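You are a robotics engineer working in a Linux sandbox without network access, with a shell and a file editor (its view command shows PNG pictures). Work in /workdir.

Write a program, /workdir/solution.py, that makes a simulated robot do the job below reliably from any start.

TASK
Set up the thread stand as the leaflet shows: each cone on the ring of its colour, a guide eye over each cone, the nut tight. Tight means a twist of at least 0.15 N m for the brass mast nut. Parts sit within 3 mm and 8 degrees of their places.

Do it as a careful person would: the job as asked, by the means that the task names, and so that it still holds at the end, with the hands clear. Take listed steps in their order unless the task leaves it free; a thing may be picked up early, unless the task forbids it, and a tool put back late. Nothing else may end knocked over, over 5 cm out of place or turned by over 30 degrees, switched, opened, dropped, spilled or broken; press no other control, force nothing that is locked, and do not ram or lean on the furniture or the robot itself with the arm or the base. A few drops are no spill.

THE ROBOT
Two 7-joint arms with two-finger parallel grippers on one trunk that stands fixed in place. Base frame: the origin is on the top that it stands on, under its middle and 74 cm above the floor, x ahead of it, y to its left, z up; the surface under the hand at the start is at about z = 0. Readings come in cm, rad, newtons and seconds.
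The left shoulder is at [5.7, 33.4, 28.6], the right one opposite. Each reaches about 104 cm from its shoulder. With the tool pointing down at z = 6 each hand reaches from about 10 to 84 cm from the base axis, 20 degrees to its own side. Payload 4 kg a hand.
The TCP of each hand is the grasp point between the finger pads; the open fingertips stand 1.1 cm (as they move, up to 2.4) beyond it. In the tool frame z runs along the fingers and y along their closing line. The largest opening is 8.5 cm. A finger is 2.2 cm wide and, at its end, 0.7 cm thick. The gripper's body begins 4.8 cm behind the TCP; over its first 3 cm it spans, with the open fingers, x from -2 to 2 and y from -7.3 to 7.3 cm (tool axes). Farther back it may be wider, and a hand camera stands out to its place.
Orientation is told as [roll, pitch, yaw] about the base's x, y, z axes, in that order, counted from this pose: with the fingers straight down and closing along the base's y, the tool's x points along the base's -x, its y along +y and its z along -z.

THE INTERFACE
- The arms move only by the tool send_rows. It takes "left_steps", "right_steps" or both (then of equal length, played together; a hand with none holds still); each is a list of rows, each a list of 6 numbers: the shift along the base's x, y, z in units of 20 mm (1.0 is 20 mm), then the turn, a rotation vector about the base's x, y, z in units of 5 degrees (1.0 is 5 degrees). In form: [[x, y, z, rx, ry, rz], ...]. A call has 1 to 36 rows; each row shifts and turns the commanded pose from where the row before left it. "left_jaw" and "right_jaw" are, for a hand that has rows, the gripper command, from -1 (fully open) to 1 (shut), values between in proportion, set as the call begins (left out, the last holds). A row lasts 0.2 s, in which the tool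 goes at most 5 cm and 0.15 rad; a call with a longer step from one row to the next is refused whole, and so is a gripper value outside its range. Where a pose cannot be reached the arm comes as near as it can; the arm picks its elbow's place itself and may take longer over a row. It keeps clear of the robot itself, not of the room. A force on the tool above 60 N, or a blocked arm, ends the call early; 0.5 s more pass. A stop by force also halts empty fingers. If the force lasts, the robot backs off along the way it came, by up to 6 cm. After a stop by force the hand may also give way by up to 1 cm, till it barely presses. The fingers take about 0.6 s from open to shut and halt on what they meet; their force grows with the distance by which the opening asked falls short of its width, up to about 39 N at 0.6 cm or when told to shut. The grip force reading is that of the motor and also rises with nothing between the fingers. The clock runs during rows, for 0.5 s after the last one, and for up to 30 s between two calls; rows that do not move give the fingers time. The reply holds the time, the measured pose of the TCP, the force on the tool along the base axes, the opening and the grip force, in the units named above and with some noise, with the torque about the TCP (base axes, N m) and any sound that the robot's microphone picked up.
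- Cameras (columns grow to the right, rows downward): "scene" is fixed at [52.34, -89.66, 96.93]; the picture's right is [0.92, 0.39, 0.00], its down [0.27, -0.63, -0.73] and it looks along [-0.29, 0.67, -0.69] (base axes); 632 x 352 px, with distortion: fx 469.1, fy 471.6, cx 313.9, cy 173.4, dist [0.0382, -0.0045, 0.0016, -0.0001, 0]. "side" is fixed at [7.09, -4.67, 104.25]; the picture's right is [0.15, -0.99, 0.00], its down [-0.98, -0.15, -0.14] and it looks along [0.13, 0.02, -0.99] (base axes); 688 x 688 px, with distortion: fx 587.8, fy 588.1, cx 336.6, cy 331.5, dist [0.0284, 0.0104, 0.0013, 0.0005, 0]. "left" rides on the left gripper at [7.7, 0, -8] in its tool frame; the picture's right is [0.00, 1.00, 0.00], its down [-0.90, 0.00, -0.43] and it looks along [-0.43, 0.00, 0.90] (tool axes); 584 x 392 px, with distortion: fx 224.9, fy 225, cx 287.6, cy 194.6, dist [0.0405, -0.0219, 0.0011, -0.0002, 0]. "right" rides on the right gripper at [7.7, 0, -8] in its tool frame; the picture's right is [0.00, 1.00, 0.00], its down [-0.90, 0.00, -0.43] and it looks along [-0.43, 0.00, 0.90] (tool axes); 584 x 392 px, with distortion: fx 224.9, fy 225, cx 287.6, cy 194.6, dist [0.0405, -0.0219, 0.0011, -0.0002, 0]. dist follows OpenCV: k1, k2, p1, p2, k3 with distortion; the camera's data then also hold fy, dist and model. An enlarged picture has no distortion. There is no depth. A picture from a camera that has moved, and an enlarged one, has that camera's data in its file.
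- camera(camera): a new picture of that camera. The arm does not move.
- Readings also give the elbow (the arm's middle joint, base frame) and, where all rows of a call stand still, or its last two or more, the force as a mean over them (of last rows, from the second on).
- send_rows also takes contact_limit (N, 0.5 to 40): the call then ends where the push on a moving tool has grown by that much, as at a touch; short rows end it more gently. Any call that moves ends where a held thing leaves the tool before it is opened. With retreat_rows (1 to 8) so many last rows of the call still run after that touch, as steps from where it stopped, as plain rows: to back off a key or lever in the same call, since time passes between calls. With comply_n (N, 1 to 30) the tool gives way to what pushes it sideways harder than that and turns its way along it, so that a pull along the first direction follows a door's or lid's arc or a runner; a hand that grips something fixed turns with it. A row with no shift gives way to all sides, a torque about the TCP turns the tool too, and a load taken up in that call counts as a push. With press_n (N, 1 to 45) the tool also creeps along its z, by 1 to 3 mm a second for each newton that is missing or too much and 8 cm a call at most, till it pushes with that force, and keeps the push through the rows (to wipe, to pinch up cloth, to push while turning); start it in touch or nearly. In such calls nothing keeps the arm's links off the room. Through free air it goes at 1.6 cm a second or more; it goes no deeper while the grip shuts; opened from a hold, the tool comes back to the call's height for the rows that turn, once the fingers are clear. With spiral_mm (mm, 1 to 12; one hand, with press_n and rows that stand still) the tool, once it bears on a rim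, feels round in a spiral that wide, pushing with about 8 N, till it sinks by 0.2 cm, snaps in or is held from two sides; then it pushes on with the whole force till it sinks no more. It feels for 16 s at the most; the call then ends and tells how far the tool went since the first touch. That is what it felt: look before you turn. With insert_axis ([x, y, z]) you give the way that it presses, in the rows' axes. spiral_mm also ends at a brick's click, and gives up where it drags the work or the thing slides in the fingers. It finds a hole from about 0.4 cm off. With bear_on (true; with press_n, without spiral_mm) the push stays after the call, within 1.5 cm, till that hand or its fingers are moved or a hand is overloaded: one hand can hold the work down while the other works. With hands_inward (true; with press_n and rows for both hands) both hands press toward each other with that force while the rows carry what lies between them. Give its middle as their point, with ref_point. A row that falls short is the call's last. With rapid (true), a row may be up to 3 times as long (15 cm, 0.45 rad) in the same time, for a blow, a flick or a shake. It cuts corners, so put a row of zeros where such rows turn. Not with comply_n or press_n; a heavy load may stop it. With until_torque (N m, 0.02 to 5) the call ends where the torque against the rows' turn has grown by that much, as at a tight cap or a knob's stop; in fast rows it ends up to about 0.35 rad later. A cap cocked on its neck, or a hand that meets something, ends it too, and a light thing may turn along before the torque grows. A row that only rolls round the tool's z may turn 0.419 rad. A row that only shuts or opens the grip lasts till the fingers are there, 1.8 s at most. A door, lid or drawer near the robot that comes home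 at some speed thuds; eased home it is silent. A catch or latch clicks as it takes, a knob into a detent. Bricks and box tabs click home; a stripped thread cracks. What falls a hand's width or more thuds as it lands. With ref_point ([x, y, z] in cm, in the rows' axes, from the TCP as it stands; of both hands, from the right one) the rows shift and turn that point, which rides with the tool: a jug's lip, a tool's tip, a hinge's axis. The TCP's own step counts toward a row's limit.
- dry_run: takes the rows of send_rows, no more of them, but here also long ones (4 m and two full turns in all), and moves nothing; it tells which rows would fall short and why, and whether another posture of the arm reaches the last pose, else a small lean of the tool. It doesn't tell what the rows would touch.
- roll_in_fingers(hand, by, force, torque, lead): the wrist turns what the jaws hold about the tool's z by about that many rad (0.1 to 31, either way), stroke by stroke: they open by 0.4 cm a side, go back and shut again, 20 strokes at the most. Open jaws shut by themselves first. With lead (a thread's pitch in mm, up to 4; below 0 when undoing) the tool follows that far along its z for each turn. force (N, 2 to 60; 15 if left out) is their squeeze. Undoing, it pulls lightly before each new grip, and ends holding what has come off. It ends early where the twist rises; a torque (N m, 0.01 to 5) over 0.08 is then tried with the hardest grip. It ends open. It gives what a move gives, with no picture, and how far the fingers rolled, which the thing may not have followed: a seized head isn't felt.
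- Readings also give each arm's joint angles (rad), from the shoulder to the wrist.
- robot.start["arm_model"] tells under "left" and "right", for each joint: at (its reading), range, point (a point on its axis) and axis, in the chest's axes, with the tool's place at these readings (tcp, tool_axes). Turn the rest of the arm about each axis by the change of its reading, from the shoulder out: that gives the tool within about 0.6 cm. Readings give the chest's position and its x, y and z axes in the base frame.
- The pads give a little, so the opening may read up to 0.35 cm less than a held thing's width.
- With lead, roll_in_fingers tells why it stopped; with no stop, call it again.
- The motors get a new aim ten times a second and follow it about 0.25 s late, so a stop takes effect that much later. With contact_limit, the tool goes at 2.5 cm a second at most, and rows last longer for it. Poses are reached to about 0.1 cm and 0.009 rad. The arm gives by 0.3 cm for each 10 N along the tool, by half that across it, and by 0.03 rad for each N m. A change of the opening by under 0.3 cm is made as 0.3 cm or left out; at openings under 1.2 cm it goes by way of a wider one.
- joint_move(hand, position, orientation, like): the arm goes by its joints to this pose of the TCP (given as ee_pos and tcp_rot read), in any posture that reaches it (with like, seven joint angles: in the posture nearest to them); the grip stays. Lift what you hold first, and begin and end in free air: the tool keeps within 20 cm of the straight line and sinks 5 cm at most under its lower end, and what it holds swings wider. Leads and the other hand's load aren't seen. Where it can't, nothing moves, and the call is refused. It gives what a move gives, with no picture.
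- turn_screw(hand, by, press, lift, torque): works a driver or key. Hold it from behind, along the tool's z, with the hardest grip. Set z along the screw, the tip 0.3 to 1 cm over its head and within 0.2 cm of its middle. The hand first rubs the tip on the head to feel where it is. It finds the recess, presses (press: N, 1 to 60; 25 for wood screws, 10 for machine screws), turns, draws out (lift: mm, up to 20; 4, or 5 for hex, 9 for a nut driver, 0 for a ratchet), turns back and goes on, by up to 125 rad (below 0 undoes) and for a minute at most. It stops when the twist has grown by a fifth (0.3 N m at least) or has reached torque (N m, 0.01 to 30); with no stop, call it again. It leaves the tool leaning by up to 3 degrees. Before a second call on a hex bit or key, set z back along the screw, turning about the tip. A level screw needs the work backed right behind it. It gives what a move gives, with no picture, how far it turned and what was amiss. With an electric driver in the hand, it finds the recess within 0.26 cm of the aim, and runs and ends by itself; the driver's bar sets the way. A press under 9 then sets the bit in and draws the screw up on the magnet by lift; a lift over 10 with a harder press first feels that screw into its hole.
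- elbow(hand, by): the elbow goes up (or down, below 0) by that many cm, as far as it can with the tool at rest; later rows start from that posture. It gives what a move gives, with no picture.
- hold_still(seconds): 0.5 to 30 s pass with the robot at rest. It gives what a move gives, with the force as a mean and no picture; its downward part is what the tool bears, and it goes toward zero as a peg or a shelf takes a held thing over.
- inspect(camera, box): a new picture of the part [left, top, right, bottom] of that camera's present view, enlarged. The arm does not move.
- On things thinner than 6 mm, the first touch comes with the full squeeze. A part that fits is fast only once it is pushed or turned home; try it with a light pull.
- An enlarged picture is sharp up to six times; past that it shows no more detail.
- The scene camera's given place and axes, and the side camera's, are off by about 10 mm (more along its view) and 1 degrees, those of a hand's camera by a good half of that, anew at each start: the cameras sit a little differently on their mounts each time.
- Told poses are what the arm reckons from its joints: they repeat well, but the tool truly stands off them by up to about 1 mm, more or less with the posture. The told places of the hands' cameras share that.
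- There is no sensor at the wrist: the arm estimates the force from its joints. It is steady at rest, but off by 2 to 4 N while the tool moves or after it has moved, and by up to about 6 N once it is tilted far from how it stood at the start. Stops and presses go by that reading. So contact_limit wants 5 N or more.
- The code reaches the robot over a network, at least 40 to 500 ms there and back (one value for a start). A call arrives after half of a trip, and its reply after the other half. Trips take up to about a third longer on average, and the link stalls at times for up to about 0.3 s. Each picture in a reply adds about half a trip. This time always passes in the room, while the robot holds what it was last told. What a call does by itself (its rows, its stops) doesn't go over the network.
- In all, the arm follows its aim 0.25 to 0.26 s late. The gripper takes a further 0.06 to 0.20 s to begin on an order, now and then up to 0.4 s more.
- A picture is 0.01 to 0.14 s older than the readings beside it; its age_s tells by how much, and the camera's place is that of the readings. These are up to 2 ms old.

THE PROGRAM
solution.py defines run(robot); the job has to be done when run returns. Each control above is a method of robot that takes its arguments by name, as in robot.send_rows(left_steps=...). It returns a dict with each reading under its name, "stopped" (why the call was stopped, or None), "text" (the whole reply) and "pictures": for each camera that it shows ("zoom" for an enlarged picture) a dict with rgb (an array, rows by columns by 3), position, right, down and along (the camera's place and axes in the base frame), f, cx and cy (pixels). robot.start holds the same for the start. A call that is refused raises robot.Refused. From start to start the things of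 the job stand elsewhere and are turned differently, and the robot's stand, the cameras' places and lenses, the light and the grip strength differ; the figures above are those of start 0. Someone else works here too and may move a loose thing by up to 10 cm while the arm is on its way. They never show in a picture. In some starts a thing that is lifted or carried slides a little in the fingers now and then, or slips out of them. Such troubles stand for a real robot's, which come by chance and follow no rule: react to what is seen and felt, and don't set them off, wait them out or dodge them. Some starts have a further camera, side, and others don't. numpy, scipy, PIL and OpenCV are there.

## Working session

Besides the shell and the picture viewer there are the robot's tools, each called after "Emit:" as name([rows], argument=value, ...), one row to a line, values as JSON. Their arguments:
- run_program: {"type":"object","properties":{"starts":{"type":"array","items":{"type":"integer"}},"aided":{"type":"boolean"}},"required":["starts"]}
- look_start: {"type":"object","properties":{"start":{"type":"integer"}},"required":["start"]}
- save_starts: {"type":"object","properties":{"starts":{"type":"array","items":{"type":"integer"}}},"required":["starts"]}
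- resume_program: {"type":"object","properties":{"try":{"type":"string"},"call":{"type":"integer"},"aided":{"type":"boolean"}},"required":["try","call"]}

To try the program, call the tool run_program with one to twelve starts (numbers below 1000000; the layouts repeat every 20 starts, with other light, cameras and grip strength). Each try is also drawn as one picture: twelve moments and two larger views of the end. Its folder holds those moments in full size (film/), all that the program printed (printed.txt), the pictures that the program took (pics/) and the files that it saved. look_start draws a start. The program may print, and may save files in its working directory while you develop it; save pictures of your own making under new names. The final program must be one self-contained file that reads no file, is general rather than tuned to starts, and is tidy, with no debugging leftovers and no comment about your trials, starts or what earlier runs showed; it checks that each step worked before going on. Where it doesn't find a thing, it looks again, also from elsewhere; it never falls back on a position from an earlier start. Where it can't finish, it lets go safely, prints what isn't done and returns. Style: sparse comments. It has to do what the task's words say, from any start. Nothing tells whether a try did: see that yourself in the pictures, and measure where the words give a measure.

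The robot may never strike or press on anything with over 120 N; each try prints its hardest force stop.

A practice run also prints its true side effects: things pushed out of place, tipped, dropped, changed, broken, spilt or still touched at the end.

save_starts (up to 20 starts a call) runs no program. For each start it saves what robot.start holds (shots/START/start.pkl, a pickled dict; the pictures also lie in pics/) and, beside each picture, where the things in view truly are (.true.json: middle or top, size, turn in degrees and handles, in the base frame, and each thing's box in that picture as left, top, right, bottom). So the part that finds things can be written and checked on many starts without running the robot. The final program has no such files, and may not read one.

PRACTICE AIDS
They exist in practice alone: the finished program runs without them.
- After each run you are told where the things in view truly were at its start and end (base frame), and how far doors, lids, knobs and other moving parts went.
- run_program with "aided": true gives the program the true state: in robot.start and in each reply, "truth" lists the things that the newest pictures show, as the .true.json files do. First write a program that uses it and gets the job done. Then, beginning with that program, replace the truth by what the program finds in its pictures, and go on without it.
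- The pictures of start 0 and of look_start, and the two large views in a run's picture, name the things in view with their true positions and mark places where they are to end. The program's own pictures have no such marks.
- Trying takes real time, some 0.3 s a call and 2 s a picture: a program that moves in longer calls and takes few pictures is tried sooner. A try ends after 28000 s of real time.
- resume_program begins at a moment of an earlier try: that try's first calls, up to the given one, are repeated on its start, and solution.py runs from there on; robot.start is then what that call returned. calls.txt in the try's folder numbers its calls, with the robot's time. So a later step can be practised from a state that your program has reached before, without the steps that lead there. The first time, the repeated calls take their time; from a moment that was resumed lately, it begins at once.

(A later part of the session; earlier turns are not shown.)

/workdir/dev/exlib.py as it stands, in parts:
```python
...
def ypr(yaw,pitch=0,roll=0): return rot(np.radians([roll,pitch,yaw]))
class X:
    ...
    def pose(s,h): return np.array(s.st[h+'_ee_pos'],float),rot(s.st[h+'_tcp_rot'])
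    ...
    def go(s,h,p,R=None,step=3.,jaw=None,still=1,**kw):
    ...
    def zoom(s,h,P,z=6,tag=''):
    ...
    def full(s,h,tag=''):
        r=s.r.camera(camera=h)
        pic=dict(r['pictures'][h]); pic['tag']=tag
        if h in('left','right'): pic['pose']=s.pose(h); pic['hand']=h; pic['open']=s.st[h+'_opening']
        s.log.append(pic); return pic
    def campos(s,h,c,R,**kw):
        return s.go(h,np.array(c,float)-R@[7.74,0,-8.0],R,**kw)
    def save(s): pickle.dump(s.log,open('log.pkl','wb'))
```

Emit:
run_program(starts=[0])

```text
start 0: the program ran to its end; ended at 43 s after 33 calls; force stops 0; side effects: none; picture: runs/003_start0/film.png
truly, at the start (base frame, cm): thread stand base middle [26.5, 0.2, 2.7], turned -90.0 degrees; felt washer middle [10.2, 9.8, 0.4], turned 77.0 degrees; cone holder middle [23.0, -13.9, 1.7], turned 24.0 degrees; felt washer middle [24.8, 34.6, 0.4], turned 28.0 degrees; cone holder middle [11.6, -7.1, 1.7], turned -178.0 degrees; felt washer middle [0.6, 21.9, 0.4], turned 103.0 degrees; cone holder middle [22.3, -36.5, 1.7], turned 140.0 degrees; blue thread cone middle [38.4, 25.8, 5.0], turned -104.0 degrees; red thread cone middle [41.5, -12.5, 5.0], turned 90.0 degrees; yellow thread cone middle [38.8, 17.2, 5.0], turned 83.0 degrees; stand mast middle [41.3, -3.5, 10.1], turned -91.0 degrees; thread guide middle [33.5, -22.5, 0.8], turned -91.0 degrees; brass mast nut middle [26.9, 15.7, 0.7], turned 12.0 degrees; leaflet middle [58.3, -11.4, 13.3], turned -91.0 degrees; green thread cone middle [43.0, -22.0, 5.0], turned 90.0 degrees; mast block middle [41.3, -3.5, 1.8], turned -91.0 degrees
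truly, at the end (base frame, cm): thread stand base middle [26.5, 0.2, 2.7], turned -90.0 degrees; felt washer middle [10.2, 9.8, 0.4], turned 77.0 degrees; cone holder middle [23.0, -13.9, 1.7], turned 24.0 degrees; felt washer middle [24.8, 34.6, 0.4], turned 28.0 degrees; cone holder middle [11.6, -7.1, 1.7], turned -178.0 degrees; felt washer middle [0.6, 21.9, 0.4], turned 103.0 degrees; cone holder middle [22.3, -36.5, 1.7], turned 140.0 degrees; blue thread cone middle [38.4, 25.8, 5.0], turned -104.0 degrees; red thread cone middle [41.5, -12.5, 5.0], turned 90.0 degrees; yellow thread cone middle [38.8, 17.2, 5.0], turned 83.0 degrees; stand mast middle [41.3, -3.5, 10.1], turned -91.0 degrees; thread guide middle [33.5, -22.5, 0.8], turned -91.0 degrees; brass mast nut middle [26.9, 15.7, 0.7], turned 12.0 degrees; green thread cone middle [43.0, -22.0, 5.0], turned 90.0 degrees; leaflet middle [58.3, -11.4, 13.3], turned -91.0 degrees; hip section middle [32.7, -54.6, 1.2], turned -102.0 degrees
truly, parts that move: light switch rocker turns from -7 (shut) to 7 (open) degrees: 7 at the start, 7 to 7 on the way, 7 at the end
2  -3.67 28.  ] err [ 0.02 -0.05 -0.06] [ 0.003  0.001 -0.006] stop None t 13.1 F [1.0, 1.9, 1.0] open 8.51 q [0.41, 0.293, -0.534, 1.651, 0.154, 1.239, 1.635] [] real 1.8
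zoom base-30 5 (391, 584, 3) 362.7 real 0.8
go right [34.24  0.2  14.  ] err [-0.07  0.07 -0.07] [-0.004 -0.004  0.002] stop None t 16.3 F [0.2, -0.6, -0.1] open 8.51 q [0.494, 0.565, -0.553, 1.782, 0.374, 0.901, 1.93] [] real 1.1
zoom socket 6 (391, 584, 3) 905.1 real 0.6
zoom pin 7 (391, 584, 3) 675.8 real 0.6
zoom mast 8 (391, 584, 3) 455.2 real 0.6
zoom masttop 9 (391, 584, 3) 1366.4 real 0.7
go right [49.04 -3.5  28.  ] err [-0.03 -0.05  0.02] [-0.     0.004  0.002] stop None t 20.9 F [-0.5, 1.1, 0.0] open 8.51 q [0.284, 0.6, -0.586, 1.211, 0.321, 1.422, 2.307] [] real 1.2
zoom mastabove 10 (391, 584, 3) 1346.6 real 0.6
zoom cone 11 (391, 584, 3) 909.3 real 0.7
go right [ 41.24 -22.5   28.  ] err [-0.01 -0.01  0.07] [ 0.002 -0.002 -0.005] stop None t 24.3 F [0.2, 0.5, -0.6] open 8.51 q [-0.232, 0.227, -0.634, 1.74, 0.14, 1.218, 2.698] [] real 1.7
go right [ 41.24 -22.5   16.  ] err [-0.03  0.03 -0.05] [-0.     0.003  0.003] stop None t 26.4 F [-1.6, 0.9, 1.2] open 8.51 q [-0.131, 0.393, -0.546, 1.97, 0.267, 0.852, 2.585] [] real 1.8
zoom guide 12 (391, 584, 3) 566.6 real 0.7
zoom guidehub 13 (391, 584, 3) 1346.6 real 0.7
go right [ 27.74 -16.    12.  ] err [0.07 0.03 0.04] [-0.003 -0.004  0.004] stop None t 29.6 F [-0.4, -0.2, 0.7] open 8.51 q [0.187, 0.311, -0.579, 2.297, 0.305, 0.606, 2.147] [] real 1.6
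zoom guideobl 14 (391, 584, 3) 677.6 real 0.9
zoom holder 15 (391, 584, 3) 1127.1 real 0.7
zoom baseobl 16 (391, 584, 3) 666.6 real 0.8
go right [ 35 -30  32] err [ 0.08 -0.05  0.01] [ 0.002  0.002 -0.002] stop None t 34.0 F [0.5, 0.6, 0.9] open 8.51 q [-0.363, -0.021, -0.445, 1.836, -0.007, 1.323, 3.061] [] real 1.9
go left [27.74 20.   22.  ] err [0.06 0.06 0.05] [ 0.    -0.001  0.002] stop None t 36.7 F [-0.2, -0.7, 0.6] open 8.51 q [-0.885, 0.168, -1.534, 2.155, 0.201, 0.988, 2.379] [] real 1.6
go left [24.74 17.    8.  ] err [-0.03 -0.06 -0.1 ] [0. 0. 0.] stop None t 38.8 F [-0.1, 0.7, 0.7] open 8.51 q [0.075, 0.471, -0.817, 2.433, 0.768, 0.497, 1.604] [] real 1.7
zoom nutobl 17 (391, 584, 3) 1357.6 real 0.7
zoom coneobl 18 (391, 584, 3) 683.9 real 0.7
go left [32.54 34.6  22.  ] err [0.02 0.08 0.01] [-0.002  0.     0.   ] stop None t 42.4 F [-0.4, -0.8, 0.0] open 8.51 q [-1.351, 0.346, -1.567, 2.126, 0.4, 1.049, 2.717] [] real 2.0
zoom washer 19 (391, 584, 3) 1128.0 real 0.8
```

```bash
cd /workdir; head -32 runs/003_start0/printed.txt | cut -c1-250; ls runs/003_start0 runs/003_start0/pics | tr '\n' ' '; cat > dev/mont.py <<'E'
import sys,pickle,numpy as np,cv2
def mont(ims,n=3,out='/tmp/a.png',size=(584,392),labels=None):
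    L=[]
    for i,im in enumerate(ims):
        im=cv2.resize(np.ascontiguousarray(im),size,interpolation=cv2.INTER_AREA)
        if labels: cv2.putText(im,str(labels[i]),(4,18),0,0.55,(255,0,255),2)
        L.append(im)
    while len(L)%n: L.append(L[0]*0)
    cv2.imwrite(out,np.vstack([np.hstack(L[i:i+n]) for i in range(0,len(L),n)])[:,:,::-1])
if __name__=='__main__':
    log=pickle.load(open(sys.argv[1],'rb')); idx=[int(a) for a in sys.argv[2:]] or range(len(log))
    mont([log[i]['rgb'] for i in idx],labels=['%d %s'%(i,log[i]['tag']) for i in idx])
E
python3 dev/mont.py runs/003_start0/log.pkl 0 1 6 7 9 10 11 12 13 14 15 16 17 18 19
```

```text
go left [35 40 32] err [-0.02  0.    0.03] [-0.002 -0.001 -0.   ] stop None t 2.3 F [-0.1, -0.6, -0.6] open 8.51 q [-1.473, 0.525, -1.819, 1.808, 0.51, 1.485, 2.712] [] real 1.1
t: 2.3
left_ee_pos: [34.98, 40.0, 32.03]
left_tcp_rot: [-0.002, -0.001, 0.0]
left_contact_force: [-0.1, -0.6, -0.6]
left_wrist_torque: [0.09, -0.11, -0.08]
left_opening: 8.51
left_grasp_force: 0.1
left_joint angles: [-1.473, 0.525, -1.819, 1.808, 0.51, 1.485, 2.712]
left_elbow: [6.69, 53.59, 65.3]
right_ee_pos: [44.83, -10.22, 30.66]
right_tcp_rot: [0.0, -0.002, -0.005]
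right_contact_force: [0.0, 0.1, -0.2]
right_wrist_torque: [-0.03, 0.0, 0.02]
right_opening: 8.51
right_grasp_force: 0.1
right_joint angles: [0.155, 0.401, -0.562, 1.421, 0.215, 1.381, 2.414]
right_elbow: [22.11, -31.11, 67.38]
left joints allow a turn about the tool's z of: [1.047, -6.283]
chest position: [-0.0, 0.01, 28.58]
chest axes: [[1.0, 0.0001, 0.0], [-0.0001, 1.0, 0.0], [0.0, 0.0, 1.0]]
dict_keys(['stopped', 'text', 't', 'left_ee_pos', 'left_tcp_rot', 'left_contact_force', 'left_wrist_torque', 'left_opening', 'left_grasp_force', 'left_joint angles', 'left_elbow', 'right_ee_pos', 'right_tcp_rot', 'right_contact_force', 'right_wrist_t
go right [34.24  0.2  28.  ] err [-0.05  0.06 -0.04] [-0.002 -0.002 -0.005] stop None t 4.6 F [-0.5, 0.8, 0.3] open 8.51 q [0.445, 0.396, -0.613, 1.531, 0.236, 1.288, 2.051] [] real 1.1
zoom base0 1 (391, 584, 3) 362.7 real 0.7
go right [30.37  6.9  28.  ] err [0.14 0.01 0.07] [-0.002  0.001  0.009] stop None t 8.4 F [-1.1, 0.9, -0.2] open 8.51 q [0.497, 0.543, -0.869, 1.412, 0.414, 1.377, 2.824] [] real 1.5
zoom base60 3 (391, 584, 3) 362.6 real 0.6
go right [33.2  -3.67 28.  ] err [ 0.02 -0.05 -0.06] [ 0.003  0.001 -0.006] stop None t 13.1 F [1.0, 1.9, 1.0] open 8.51 q [0.41, 0.293, -0.534, 1.651, 0.154, 1.239, 1.635] [] real 1.8
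zoom base-30 5 (391, 584, 3) 362.7 real 0.8
go right [34.24  0.2  14.  ] err [-0.07  0.07 -0.07] [-0.004 -0.004  0.002] stop None t 16.3 F [0.2, -0.6, -0.1] open 8.51 q [0.494, 0.565, -0.553, 1.782, 0.374, 0.901, 1.93] [] real 1.1
zoom socket 6 (391, 584, 3) 905.1 real 0.6
zoom pin 7 (391, 584, 3) 675.8 real 0.6
zoom mast 8 (391, 584, 3) 455.2 real 0.6
runs/003_start0: calls.txt film film.png log.pkl pics printed.txt solution.py  runs/003_start0/pics: 000_left.json 000_left.png 000_right.json 000_right.png 000_scene.json 000_scene.png 000_side.json 000_side.png 003_right.json 003_right.png 004_zoom.json 004_zoom.png 007_right.json 007_right.png 008_zoom.json 008_zoom.png 011_right.json 011_right.png 012_zoom.json 012_zoom.png 014_zoom.json 014_zoom.png 015_zoom.json 015_zoom.png 016_zoom.json 016_zoom.png 017_zoom.json 017_zoom.png 020_zoom.json 020_zoom.png 021_zoom.json 021_zoom.png 025_zoom.json 025_zoom.png 026_zoom.json 026_zoom.png 029_zoom.json 029_zoom.png 030_zoom.json 030_zoom.png 031_zoom.json 031_zoom.png 036_zoom.json 036_zoom.png 037_zoom.json 037_zoom.png 040_zoom.json 040_zoom.png 
```

View /tmp/a.png

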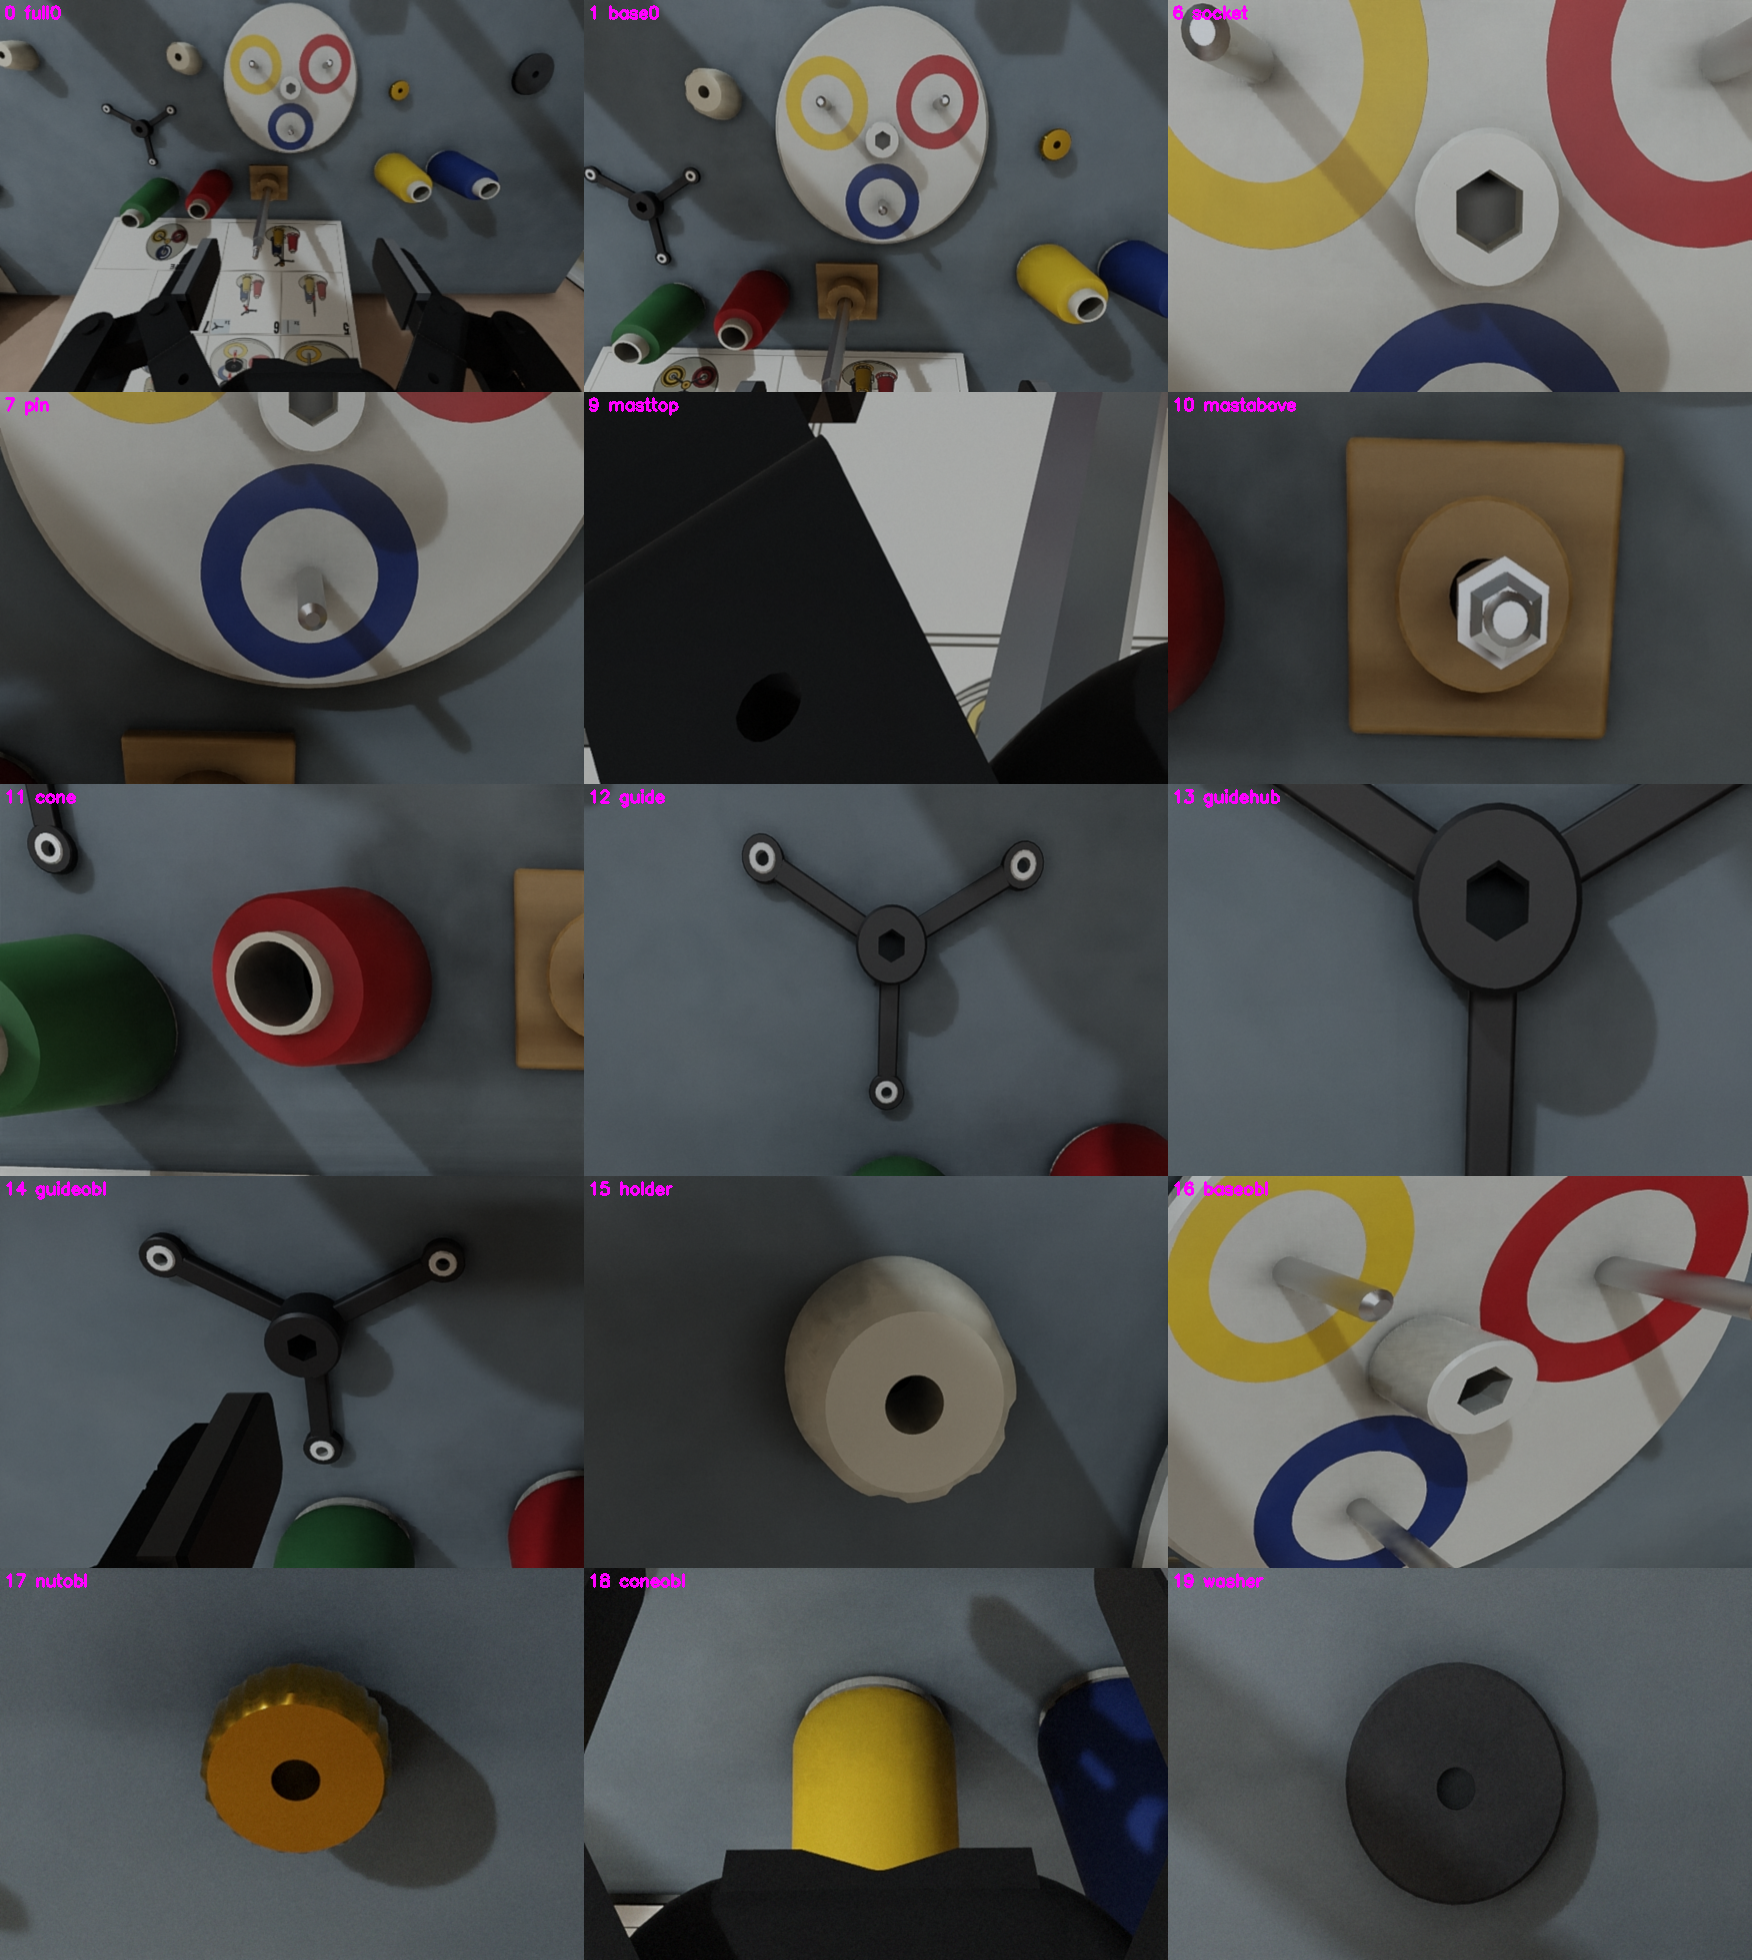

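```bash
cd /workdir; cat > dev/vis0.py <<'E'
import numpy as np, cv2, pickle
from scipy.spatial.transform import Rotation as Rot
from scipy.optimize import least_squares
from scipy.ndimage import map_coordinates
class View:
    def __init__(s,pic,corr=np.zeros(6)):
        s.pic=pic; s.img=pic['rgb'].astype(np.float32)
        A=np.column_stack([pic['right'],pic['down'],pic['along']]); s.A0=Rot.from_matrix(A).as_matrix()
        s.c0=np.array(pic['position'],float); s.f=np.array([pic['f'],pic.get('fy',pic['f'])]); s.pp=np.array([pic['cx'],pic['cy']])
        s.d=np.array(pic.get('dist',np.zeros(5))); s.set(corr)
    def set(s,corr):
        s.c=s.c0+s.A0@corr[:3]; s.A=s.A0@Rot.from_rotvec(corr[3:6]).as_matrix(); return s
    def proj(s,P):
        q=(np.asarray(P,float)-s.c)@s.A; x=q[...,:2]/q[...,2:]
        k1,k2,p1,p2,_=s.d; r=(x**2).sum(-1); a,b=x[...,0],x[...,1]; g=1+k1*r+k2*r*r
        x=np.stack([a*g+2*p1*a*b+p2*(r+2*a*a),b*g+p1*(r+2*b*b)+2*p2*a*b],-1)
        return x*s.f+s.pp
    def plane(s,uv,z):
        x=(np.asarray(uv,float)-s.pp)/s.f; d=np.concatenate([x,np.ones(x.shape[:-1]+(1,))],-1)@s.A.T
        return s.c+d*((z-s.c[2])/d[...,2:])
    def ortho(s,c,z,half,res):
        g=np.arange(-half,half+1e-6,res); P=np.stack(np.broadcast_arrays(c[0]+g[None,:],c[1]-g[:,None],z),-1)
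        uv=s.proj(P).astype(np.float32); return cv2.remap(s.img,uv[...,0],uv[...,1],cv2.INTER_LINEAR)
    def edges(s,P,N,w):
        uv=s.proj(P); n=s.proj(P+0.01*N)-uv
        T=np.cross(N,[0,0,1.]); t=s.proj(P+0.01*T)-uv; t/=np.linalg.norm(t,axis=1)[:,None]
        m=np.stack([-t[:,1],t[:,0]],1); m*=np.sign((m*n).sum(1))[:,None]
        o=np.arange(-w,w+.01,.5); Q=(uv[:,None]+o[None,:,None]*m[:,None]).astype(np.float32)
        h,wd=s.img.shape[:2]; ok=((Q>1)&(Q<[wd-2,h-2])).all((1,2))
        I=cv2.remap(cv2.GaussianBlur(s.img,(0,0),.7),Q[...,0],Q[...,1],cv2.INTER_CUBIC)
        g=np.linalg.norm(I[:,2:]-I[:,:-2],axis=2); k=g[:,1:-1].argmax(1)+1; i=np.arange(len(k))
        a,b,c=g[i,k-1],g[i,k],g[i,k+1]; dk=.5*(a-c)/np.minimum(a-2*b+c,-1e-6)
        e=uv+(o[k+1]+.5*np.clip(dk,-1,1))[:,None]*m
        return e,m,ok&(b>4)
def circ(c,r,z,n=60):
    a=np.linspace(0,2*np.pi,n,endpoint=False); N=np.stack([np.cos(a),np.sin(a),0*a],1)
    return np.array([c[0],c[1],z])+r*N,N
def hexa(c,af,z,yaw,n=7):
    P=[];N=[]
    for k in range(6):
        a=yaw+np.pi/6+k*np.pi/3; nn=np.array([np.cos(a),np.sin(a),0]); t=np.array([-nn[1],nn[0],0])
        for u in np.linspace(-.22,.22,n): P.append([c[0],c[1],z]+nn*af/2+t*u*af); N.append(nn)
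    return np.array(P),np.array(N)
def draw(v,P,col=(255,0,255),im=None):
    im=v.pic['rgb'].copy() if im is None else im
    for u in v.proj(P):
        if abs(u).max()<2000: cv2.circle(im,tuple(np.round(u*16).astype(int)),10,col,-1,cv2.LINE_AA,4)
    return im
E
cat > dev/m1.py <<'E'
import sys; sys.path.insert(0,'dev')
from vis0 import *; from mont import mont
log=pickle.load(open('runs/003_start0/log.pkl','rb'))
idx=[1,3,5,6,7,16]; V=[View(log[i]) for i in idx]
def model(p):
    x,y,yaw,z,Rp,ri,ro,zs,rs,af=p
    L=[]
    for k in range(3):
        a=yaw+k*2*np.pi/3; c=(x+Rp*np.cos(a),y+Rp*np.sin(a))
        L+=[circ(c,ri,z),circ(c,ro,z)]
    L+=[hexa((x,y),af,zs,yaw)]
    return np.vstack([l[0] for l in L]),np.vstack([l[1] for l in L])
p=np.array([0,0,0,0,0,0, 26.5,.2,0,1.0,5.4,2.05,3.25,3.8,1.4,1.26])
for it,w in enumerate([9,9,8,6,5,4,3,3,3]):
    P,N=model(p[6:]); use=V[:3] if it<3 else V
    obs=[v.set(p[:6]).edges(P,N,w*(1 if v.f[0]<400 else 1.5)) for v in use]
    def res(q):
        P,N=model(q[6:]); r=[((v.set(q[:6]).proj(P)-e)*m).sum(1)[ok] for v,(e,m,ok) in zip(use,obs)]
        return np.concatenate(r+[q[:3]*.5,q[3:6]*20,[(q[9]-1)*1,(q[14]-1.4)]])
    s=least_squares(res,p,loss='cauchy',f_scale=2 if it<5 else .7); p=s.x
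    print(np.round(p,3),np.median(abs(s.fun)))
P,N=model(p[6:]); np.save('/tmp/c003.npy',p)
for v,(e,m,ok) in zip(V,obs): print(np.median(abs(((v.set(p[:6]).proj(P)-e)*m).sum(1)[ok])))
mont([draw(v.set(p[:6]),P) for v in V])
E
python3 dev/m1.py
```

```text
[-5.0700e-01 -5.7000e-01 -5.9000e-01 -1.4000e-02 -7.0000e-03  2.1000e-02
  2.6374e+01  1.7900e-01 -1.9000e-02  5.4900e-01  5.4480e+00  2.2020e+00
  3.4910e+00  2.9640e+00  1.4000e+00  1.1920e+00] 0.20380350542102027
[-7.3700e-01 -3.4000e-01 -8.7500e-01 -1.2000e-02  5.0000e-03  9.0000e-03
  2.6368e+01  1.7300e-01 -3.0000e-03  5.5300e-01  5.5010e+00  2.2480e+00
  3.5450e+00  2.4940e+00  1.4000e+00  1.2670e+00] 0.08914673591024116
[-7.2400e-01 -3.2200e-01 -8.9800e-01 -1.2000e-02  4.0000e-03  1.0000e-02
  2.6367e+01  1.7300e-01 -4.0000e-03  5.4100e-01  5.5060e+00  2.2510e+00
  3.5480e+00  2.5320e+00  1.4000e+00  1.2660e+00] 0.07526278926807575
[-6.6900e-01  1.0100e-01 -1.5540e+00 -9.0000e-03  7.0000e-03  1.0000e-03
  2.6367e+01  1.7100e-01  5.0000e-03  1.8480e+00  5.4340e+00  2.2050e+00
  3.5070e+00  3.5770e+00  1.4000e+00  1.3080e+00] 0.23240312941903724
[-6.0200e-01 -1.2080e+00  1.2120e+00 -9.0000e-03  6.0000e-03 -3.0000e-03
  2.6378e+01  1.7600e-01  8.0000e-03 -1.0280e+00  5.4050e+00  2.2000e+00
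  3.4890e+00  6.8500e-01  1.4000e+00  1.3010e+00] 0.18024452724922851
[-5.8200e-01 -1.9280e+00  2.7150e+00 -9.0000e-03  6.0000e-03 -3.0000e-03
  2.6382e+01  1.7500e-01  8.0000e-03 -2.6980e+00  5.4050e+00  2.2020e+00
  3.4890e+00 -9.4200e-01  1.4000e+00  1.2940e+00] 0.1487132861556994
[-5.8000e-01 -1.9820e+00  2.8270e+00 -9.0000e-03  5.0000e-03 -3.0000e-03
  2.6383e+01  1.7600e-01  8.0000e-03 -2.8220e+00  5.4050e+00  2.2020e+00
  3.4890e+00 -1.0200e+00  1.4000e+00  1.2940e+00] 0.1501335125398632
[-5.8100e-01 -1.9790e+00  2.8200e+00 -9.0000e-03  5.0000e-03 -3.0000e-03
  2.6382e+01  1.7600e-01  8.0000e-03 -2.8150e+00  5.4050e+00  2.2020e+00
  3.4900e+00 -1.0080e+00  1.4000e+00  1.2920e+00] 0.15326320029455026
[-5.8000e-01 -1.9920e+00  2.8470e+00 -9.0000e-03  5.0000e-03 -3.0000e-03
  2.6383e+01  1.7600e-01  8.0000e-03 -2.8450e+00  5.4050e+00  2.2020e+00
  3.4900e+00 -1.0430e+00  1.4000e+00  1.2920e+00] 0.14973291046315668
0.1329718275720097
0.12804223776357646
0.14176489519117264
0.34855649243316356
0.12744388392517775
0.19782748346171034
```

```bash
cd /workdir; cat > dev/m2.py <<'E'
import sys; sys.path.insert(0,'dev')
from vis0 import *; from mont import mont
np.set_printoptions(suppress=True,precision=3,linewidth=150)
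log=pickle.load(open('runs/003_start0/log.pkl','rb'))
p=np.load('/tmp/c003.npy'); 
dz=1.0-p[9]; A=View(log[1]).A0; corr=p[:6].copy(); corr[:3]+=A.T@[0,0,dz]; print(corr); np.save('/tmp/corr003.npy',corr)
V={i:View(log[i],corr) for i in range(17)}
def tri(obs):
    def r(P): return np.concatenate([V[i].proj(P)-uv for i,uv in obs])
    s=least_squares(r,[26,0,3]); return s.x,s.fun
print('pin',tri([(6,(1202-1168,33)),(16,(1375-1168,1305-1176))]))
print('pin blue',V[7].plane([312,617-392],5.4),V[7].plane([312,617-392],5.2))
print('guide hub',tri([(13,(1498-1168,899-784)),(14,(302,1347-1176))]))
print('guide eye',tri([(12,(762-584,858-784)),(14,(160,1258-1176))]))
print('guide eye',tri([(12,(1023-584,865-784)),(14,(443,1264-1176))]))
print('guide eye',tri([(12,(886-584,1092-784)),(14,(322,1450-1176))]))
def o(i,c,z,half):
    im=V[i].ortho(c,z,half,half/200).clip(0,255); im=(255*(im/im.max())**.7).astype(np.uint8)
    st=0.5 if half<3 else 1
    for k in np.arange(-half,half+.01,st):
        u=int(200+k/half*200); cv2.line(im,(u,197),(u,203),(255,0,255),1); cv2.line(im,(197,u),(203,u),(255,0,255),1)
    return im
ims=[o(6,p[6:8],2.8,2),o(13,(33.4,-22.55),1.6,2),o(10,(41.2,-3.55),19.4,1),o(10,(41.2,-3.55),17,1),o(11,(41.4,-12.5),10,4),o(15,(22.9,-13.9),3.4,2),o(6,(23.72,-4.53),5.4,1),o(12,(33.4,-22.55),.6,7)]
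mont(ims,4,size=(401,401))
E
python3 dev/m2.py
```

```text
[-0.582 -0.332 -0.621 -0.009  0.005 -0.003]
pin (array([23.715, -4.566,  4.826]), array([ 0.165, -0.372, -0.243,  0.546]))
pin blue [31.598  0.207  5.4  ] [31.667  0.214  5.2  ]
guide hub (array([ 32.019, -22.51 ,   1.318]), array([ 0.064,  0.028, -0.14 , -0.062]))
guide eye (array([ 29.291, -27.16 ,   0.205]), array([ 0.042,  0.017, -0.039, -0.016]))
guide eye (array([ 29.42 , -17.824,   0.245]), array([ 0.533,  0.25 , -0.494, -0.232]))
guide eye (array([ 37.442, -22.602,   0.203]), array([ 0.306,  0.141, -0.28 , -0.129]))
```

View /tmp/a.png

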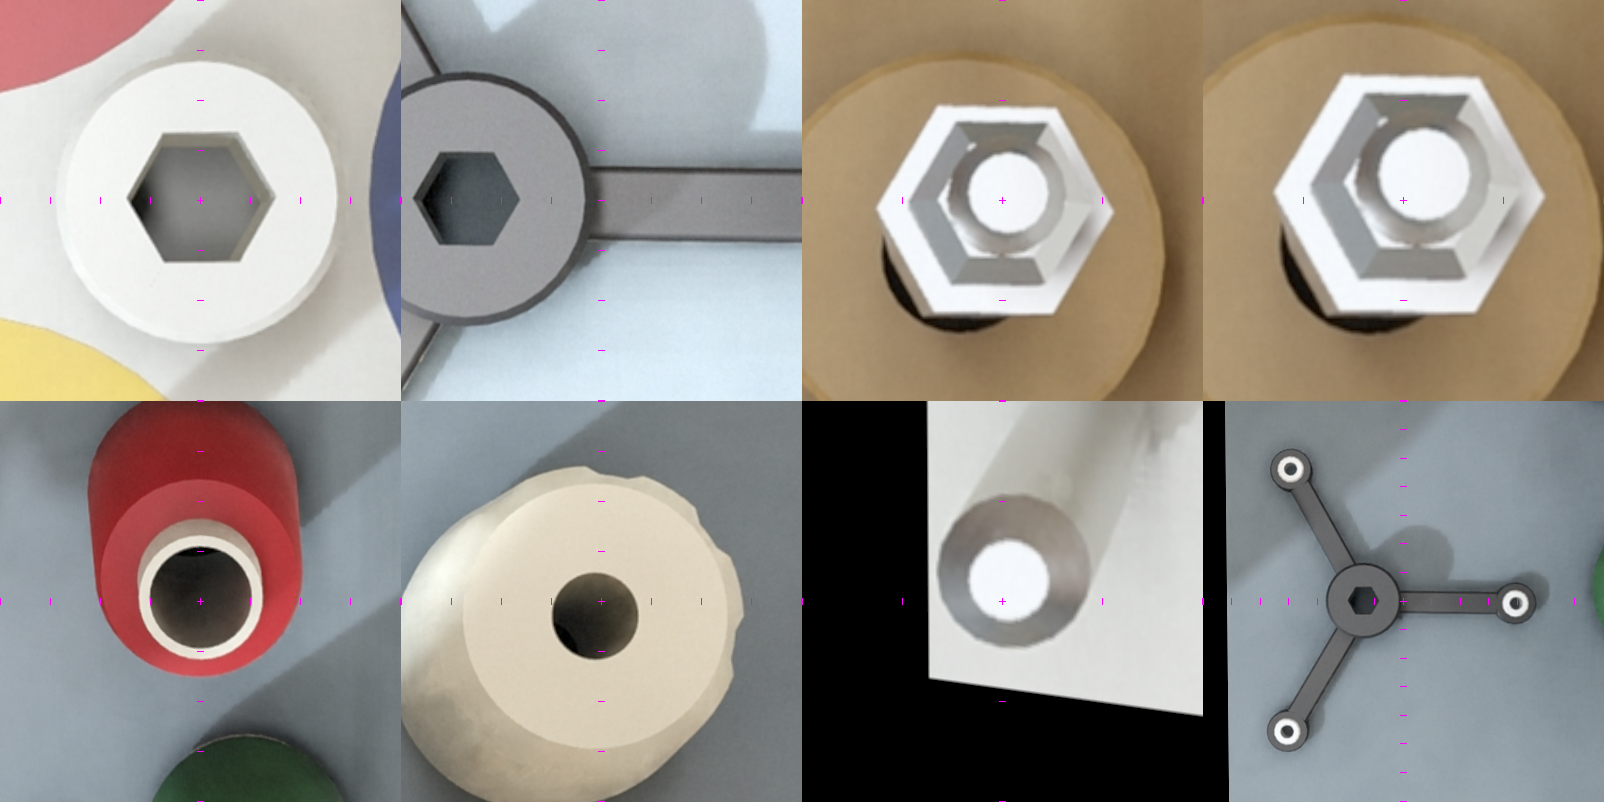

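```bash
cd /workdir; cat dev/exlib.py > solution.py; cat >> solution.py <<'E'
def fz(x,cam,P,z,tag):
    p=x.r.start['pictures'][cam]; A=np.column_stack([p['right'],p['down'],p['along']]); q=A.T@(np.array(P)-p['position'])
    H,W=p['rgb'].shape[:2]; u,v=p['cx']+p['f']*q[0]/q[2],p['cy']+p['f']*q[1]/q[2]; w,h=W/z/2,H/z/2
    u=min(max(u,w),W-w); v=min(max(v,h),H-h)
    pic=dict(x.r.inspect(camera=cam,box=[int(u-w),int(v-h),int(u+w),int(v+h)])['pictures']['zoom']); pic['tag']=tag; x.log.append(pic)
def run(robot):
    x=X(robot)
    try:
        r=robot.dry_run(left_steps=[[-7,0,0,0,0,0],[0,0,-14,0,0,0],[-4,3,0,0,0,0]]); print(r)
        r=robot.dry_run(right_steps=[[-10,5,0,0,0,0],[0,0,-12,0,0,0],[-9,0,0,0,0,0]]); print(r)
        r=robot.dry_run(right_steps=[[0,0,0,0,0,18]]); print(r)
        r=robot.dry_run(right_steps=[[0,0,0,0,0,-18]]); print(r)
    except Exception as e: print(e)
    x.go('left',[35,40,34])
    B=np.array([26.4,.2,0])
    x.go('right',[36,-10,36])
    for yaw,pit,h in ((0,0,30),(-90,0,30),(-170,0,30),(-170,25,30),(-90,-20,30),(0,25,24),(0,0,24)):
        R=ypr(yaw,pit); a=R@[-.2,0,.98]
        x.campos('right',B-a*h/-a[2]+[0,0,4],R,still=2)
        x.zoom('right',B+[0,0,1],1.3,'base%d %d'%(yaw,pit))
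        x.zoom('right',B+[0,0,3],2.6,'basez%d %d'%(yaw,pit))
    x.go('right',[30,-10,30],ypr(0))
    x.go('right',[31,-12,6],ypr(0),jaw=1)
    x.go('right',[31,-12,3.5])
    x.zoom('right',x.pose('right')[0],3,'shut')
    r=x.go('right',[31,-12,1],step=.15,contact_limit=6); print(r['text'])
    print(robot.hold_still(seconds=1)['text'])
    x.go('right',[31,-12,30],jaw=-1)
    x.go('right',[41.25,-3.55,30],ypr(-1))
    x.go('right',[41.25,-3.55,17],jaw=0.2)
    x.zoom('right',[41.25,-3.55,17],3,'mast pre')
    r=x.go('right',[41.25,-3.55,17],jaw=1,still=6); print(r['right_grasp_force'])
    x.zoom('right',[41.25,-3.55,17],3,'mast held')
    x.go('right',[41.25,-3.55,23],step=1)
    x.zoom('right',[41.25,-3.55,6.8],6,'mast tip')
    x.go('right',[41.25,-3.55,36])
    x.go('right',[33,0,36])
    x.full('right','heldfull')
    x.zoom('right',[33,0,20],6,'mast tip')
    fz(x,'scene',[33,0,40],3,'hand')
    fz(x,'scene',[0,0,15],3,'trunk')
    fz(x,'side',[0,0,15],4,'trunk')
    x.go('left',[35,40,34],ypr(0))
    R=Rot.from_euler('x',-75,degrees=True).as_matrix()@ypr(0)
    x.go('left',[41,20,31],R)
    x.full('left','other')
    x.zoom('left',[33,0,21],6,'tip side')
    x.zoom('left',[33,0,37],4,'top side')
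    x.go('left',[41,24,44],R)
    x.full('left','other')
    x.zoom('left',[33,0,46],2,'hand side')
    x.zoom('left',[0,0,20],2,'trunk side')
    x.save()
E
```

```text
(no output)
```

Emit:
run_program(starts=[0])

```text
start 0: the program ran to its end; ended at 76 s after 57 calls; force stops 0; side effects: stand mast is still touched; picture: runs/004_start0/film.png
truly, at the start (base frame, cm): thread stand base middle [26.5, 0.2, 2.7], turned -90.0 degrees; felt washer middle [10.2, 9.8, 0.4], turned 77.0 degrees; cone holder middle [23.0, -13.9, 1.7], turned 24.0 degrees; felt washer middle [24.8, 34.6, 0.4], turned 28.0 degrees; cone holder middle [11.6, -7.1, 1.7], turned -178.0 degrees; felt washer middle [0.6, 21.9, 0.4], turned 103.0 degrees; cone holder middle [22.3, -36.5, 1.7], turned 140.0 degrees; blue thread cone middle [38.4, 25.8, 5.0], turned -104.0 degrees; red thread cone middle [41.5, -12.5, 5.0], turned 90.0 degrees; yellow thread cone middle [38.8, 17.2, 5.0], turned 83.0 degrees; stand mast middle [41.3, -3.5, 10.1], turned -91.0 degrees; thread guide middle [33.5, -22.5, 0.8], turned -91.0 degrees; brass mast nut middle [26.9, 15.7, 0.7], turned 12.0 degrees; leaflet middle [58.3, -11.4, 13.3], turned -91.0 degrees; green thread cone middle [43.0, -22.0, 5.0], turned 90.0 degrees; mast block middle [41.3, -3.5, 1.8], turned -91.0 degrees
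truly, at the end (base frame, cm): thread stand base middle [26.5, 0.2, 2.7], turned -90.0 degrees; felt washer middle [10.2, 9.8, 0.4], turned 77.0 degrees; cone holder middle [23.0, -13.9, 1.7], turned 24.0 degrees; felt washer middle [24.8, 34.6, 0.4], turned 28.0 degrees; cone holder middle [11.6, -7.1, 1.7], turned -178.0 degrees; felt washer middle [0.6, 21.9, 0.4], turned 103.0 degrees; cone holder middle [22.3, -36.5, 1.7], turned 140.0 degrees; blue thread cone middle [38.4, 25.8, 5.0], turned -104.0 degrees; red thread cone middle [41.5, -12.5, 5.0], turned 90.0 degrees; yellow thread cone middle [38.8, 17.2, 5.0], turned 83.0 degrees; stand mast middle [33.1, 0.0, 29.1], turned -91.0 degrees; thread guide middle [33.5, -22.5, 0.8], turned -91.0 degrees; brass mast nut middle [26.9, 15.7, 0.7], turned 12.0 degrees; mast block middle [41.4, -3.5, 1.8], turned -91.0 degrees; light switch rocker middle [68.5, 50.0, 45.3], turned to 7.0 degrees (shut -7.0, open 7.0); leaflet middle [58.3, -11.4, 13.3], turned -91.0 degrees
truly, parts that move: light switch rocker turns from -7 (shut) to 7 (open) degrees: 7 at the start, 7 to 7 on the way, 7 at the end
 2.3, 0.3]
right_mean force: [-0.85, 2.31, 0.38]
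right_wrist_torque: [-0.38, -0.25, 0.03]
right_opening: 0.0
right_grasp_force: 31.3
right_joint angles: [0.414, 0.635, -0.377, 2.243, 0.646, 0.365, 1.808]
right_elbow: [28.99, -23.61, 62.61]
chest position: [-0.0, 0.01, 28.58]
chest axes: [[1.0, 0.0, 0.0], [0.0, 1.0, 0.0], [0.0, 0.0, 1.0]]
go right [ 31 -12  30] err [0. 0. 0.] [-0.002  0.002 -0.002] stop None t 49.5 F [0.1, 0.5, 0.2] open 8.51 q [-0.056, 0.124, -0.829, 1.796, 0.093, 1.265, 2.344] [] real 1.2
go right [41.25 -3.55 30.  ] err [0.05 0.03 0.02] [-0.004 -0.003 -0.001] stop None t 51.5 F [0.0, 2.7, 1.4] open 8.51 q [0.222, 0.475, -0.763, 1.398, 0.332, 1.398, 2.14] [] real 0.8
go right [41.25 -3.55 17.  ] err [-0.06 -0.01 -0.02] [-0.002  0.    -0.   ] stop None t 53.6 F [-1.2, 1.2, 1.8] open 3.44 q [0.265, 0.593, -0.674, 1.656, 0.424, 1.042, 2.051] [] real 1.0
zoom mast pre 15 (391, 584, 3) 678.2 real 0.5
go right [41.25 -3.55 17.  ] err [-0.06  0.   -0.02] [0. 0. 0.] stop None t 56.6 F [-1.4, 1.1, 2.0] open 1.2 q [0.264, 0.593, -0.674, 1.658, 0.424, 1.04, 2.051] [] real 1.4
38.8
zoom mast held 16 (391, 584, 3) 681.6 real 0.8
go right [41.25 -3.55 23.  ] err [ 0.11 -0.02  0.1 ] [0. 0. 0.] stop None t 59.6 F [-1.4, 2.3, -0.5] open 1.2 q [0.239, 0.525, -0.716, 1.55, 0.367, 1.204, 2.103] [] real 1.7
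zoom mast tip 17 (391, 584, 3) 1341.7 real 0.6
go right [41.25 -3.55 36.  ] err [ 0.    0.02 -0.02] [ 0.002 -0.     0.   ] stop None t 62.2 F [-0.6, 1.7, -1.4] open 1.2 q [0.248, 0.445, -0.752, 1.236, 0.304, 1.571, 2.175] [] real 1.4
go right [33  0 36] err [-0.02 -0.04  0.03] [ 0.002 -0.     0.   ] stop None t 63.8 F [0.2, -0.1, -0.9] open 1.2 q [0.358, 0.363, -0.789, 1.351, 0.26, 1.531, 2.0] [] real 1.2
zoom mast tip 19 (391, 584, 3) 1356.4 real 0.6
go left [35 40 34] err [-0.02 -0.02  0.03] [-0.002  0.     0.   ] stop None t 67.7 F [0.6, -1.7, 0.5] open 8.51 q [-1.482, 0.518, -1.848, 1.754, 0.497, 1.546, 2.721] [] real 0.8
go left [41 20 31] err [-0.01 -0.04 -0.08] [-0.     0.005  0.003] stop None t 70.9 F [0.1, 1.6, -0.4] open 8.51 q [-1.211, 1.443, -1.759, 1.993, 0.274, 0.845, 2.724] [] real 2.1
zoom tip side 24 (391, 584, 3) 1363.9 real 0.8
zoom top side 25 (391, 584, 3) 909.3 real 0.8
go left [41 24 44] err [0.03 0.06 0.06] [ 0.005 -0.002 -0.002] stop None t 74.5 F [0.7, 1.2, -0.4] open 8.51 q [-1.248, 1.274, -1.983, 1.749, 0.12, 1.105, 2.604] [] real 1.4
zoom hand side 27 (391, 584, 3) 451.3 real 0.7
zoom trunk side 28 (391, 584, 3) 418.7 real 0.6
```

```bash
cd /workdir; head -4 runs/004_start0/printed.txt | cut -c1-900; grep -n -A8 "go right \[ 31 -12   1\]" runs/004_start0/printed.txt | cut -c1-330;  python3 dev/mont.py runs/004_start0/log.pkl 14 15 16 17 18 19 20 21 22 24 25 26 27 28 7
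```

```text
{'stopped': None, 'text': 'left hand would fall short: row 2, 3 (row 2: joint 4 at its end (1 is at the shoulder); short by 0.7 cm and 0.0 rad; no clear posture reaches the last pose from here; it does with the tool turned by [-0.367, 0.367, 0.0] rad about the base axes)', 'left hand would fall short': 'row 2, 3 (row 2: joint 4 at its end (1 is at the shoulder); short by 0.7 cm and 0.0 rad; no clear posture reaches the last pose from here; it does with the tool turned by [-0.367, 0.367, 0.0] rad about the base axes)', 'pictures': {}}
{'stopped': None, 'text': "right hand would fall short: row 3 (row 3: the arm would meet the robot's body; short by 3.1 cm and 0.0 rad; no clear posture reaches the last pose from here; it does with the tool turned by [0.0, 0.262, 0.0] rad about the base axes)", 'right hand would fall short': "row 3 (row 3: the arm would meet the robot's body; short by 3.1 cm and 0.0 rad; no clear posture reaches the last pose from here; it does with the tool turned by [0.0, 0.262, 0.0] rad about the base axes)", 'pictures': {}}
{'stopped': None, 'text': 'right hand would fall short: row 1 (row 1: joint 6, 7 at its end (1 is at the shoulder); short by 0.1 cm and 0.122 rad; another posture of the arm reaches the last pose)', 'right hand would fall short': 'row 1 (row 1: joint 6, 7 at its end (1 is at the shoulder); short by 0.1 cm and 0.122 rad; another posture of the arm reaches the last pose)', 'pictures': {}}
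{'stopped': None, 'text': 'every row is in reach', 'every row is in reach': '', 'pictures': {}}
32:go right [ 31 -12   1] err [0.   0.   1.41] [0. 0. 0.] stop stopped in row 10 (right hand): the force on the tool changed by as much as was asked; the commanded pose now lies on the row's line, as far along as the tool got t 44.6 F [-1.1, 2.4, 0.6] open 0.0 q [0.414, 0.635, -0.377, 2.243, 0.646, 0.365, 1.808] [] real 1.5
33-t: 44.6
34-left_ee_pos: [34.98, 39.98, 34.03]
35-left_tcp_rot: [-0.002, 0.0, 0.0]
36-left_contact_force: [0.5, -1.7, 0.6]
37-left_wrist_torque: [0.19, -0.07, -0.02]
38-left_opening: 8.51
39-left_grasp_force: 0.0
40-left_joint angles: [-1.482, 0.518, -1.848, 1.754, 0.497, 1.545, 2.723]
```

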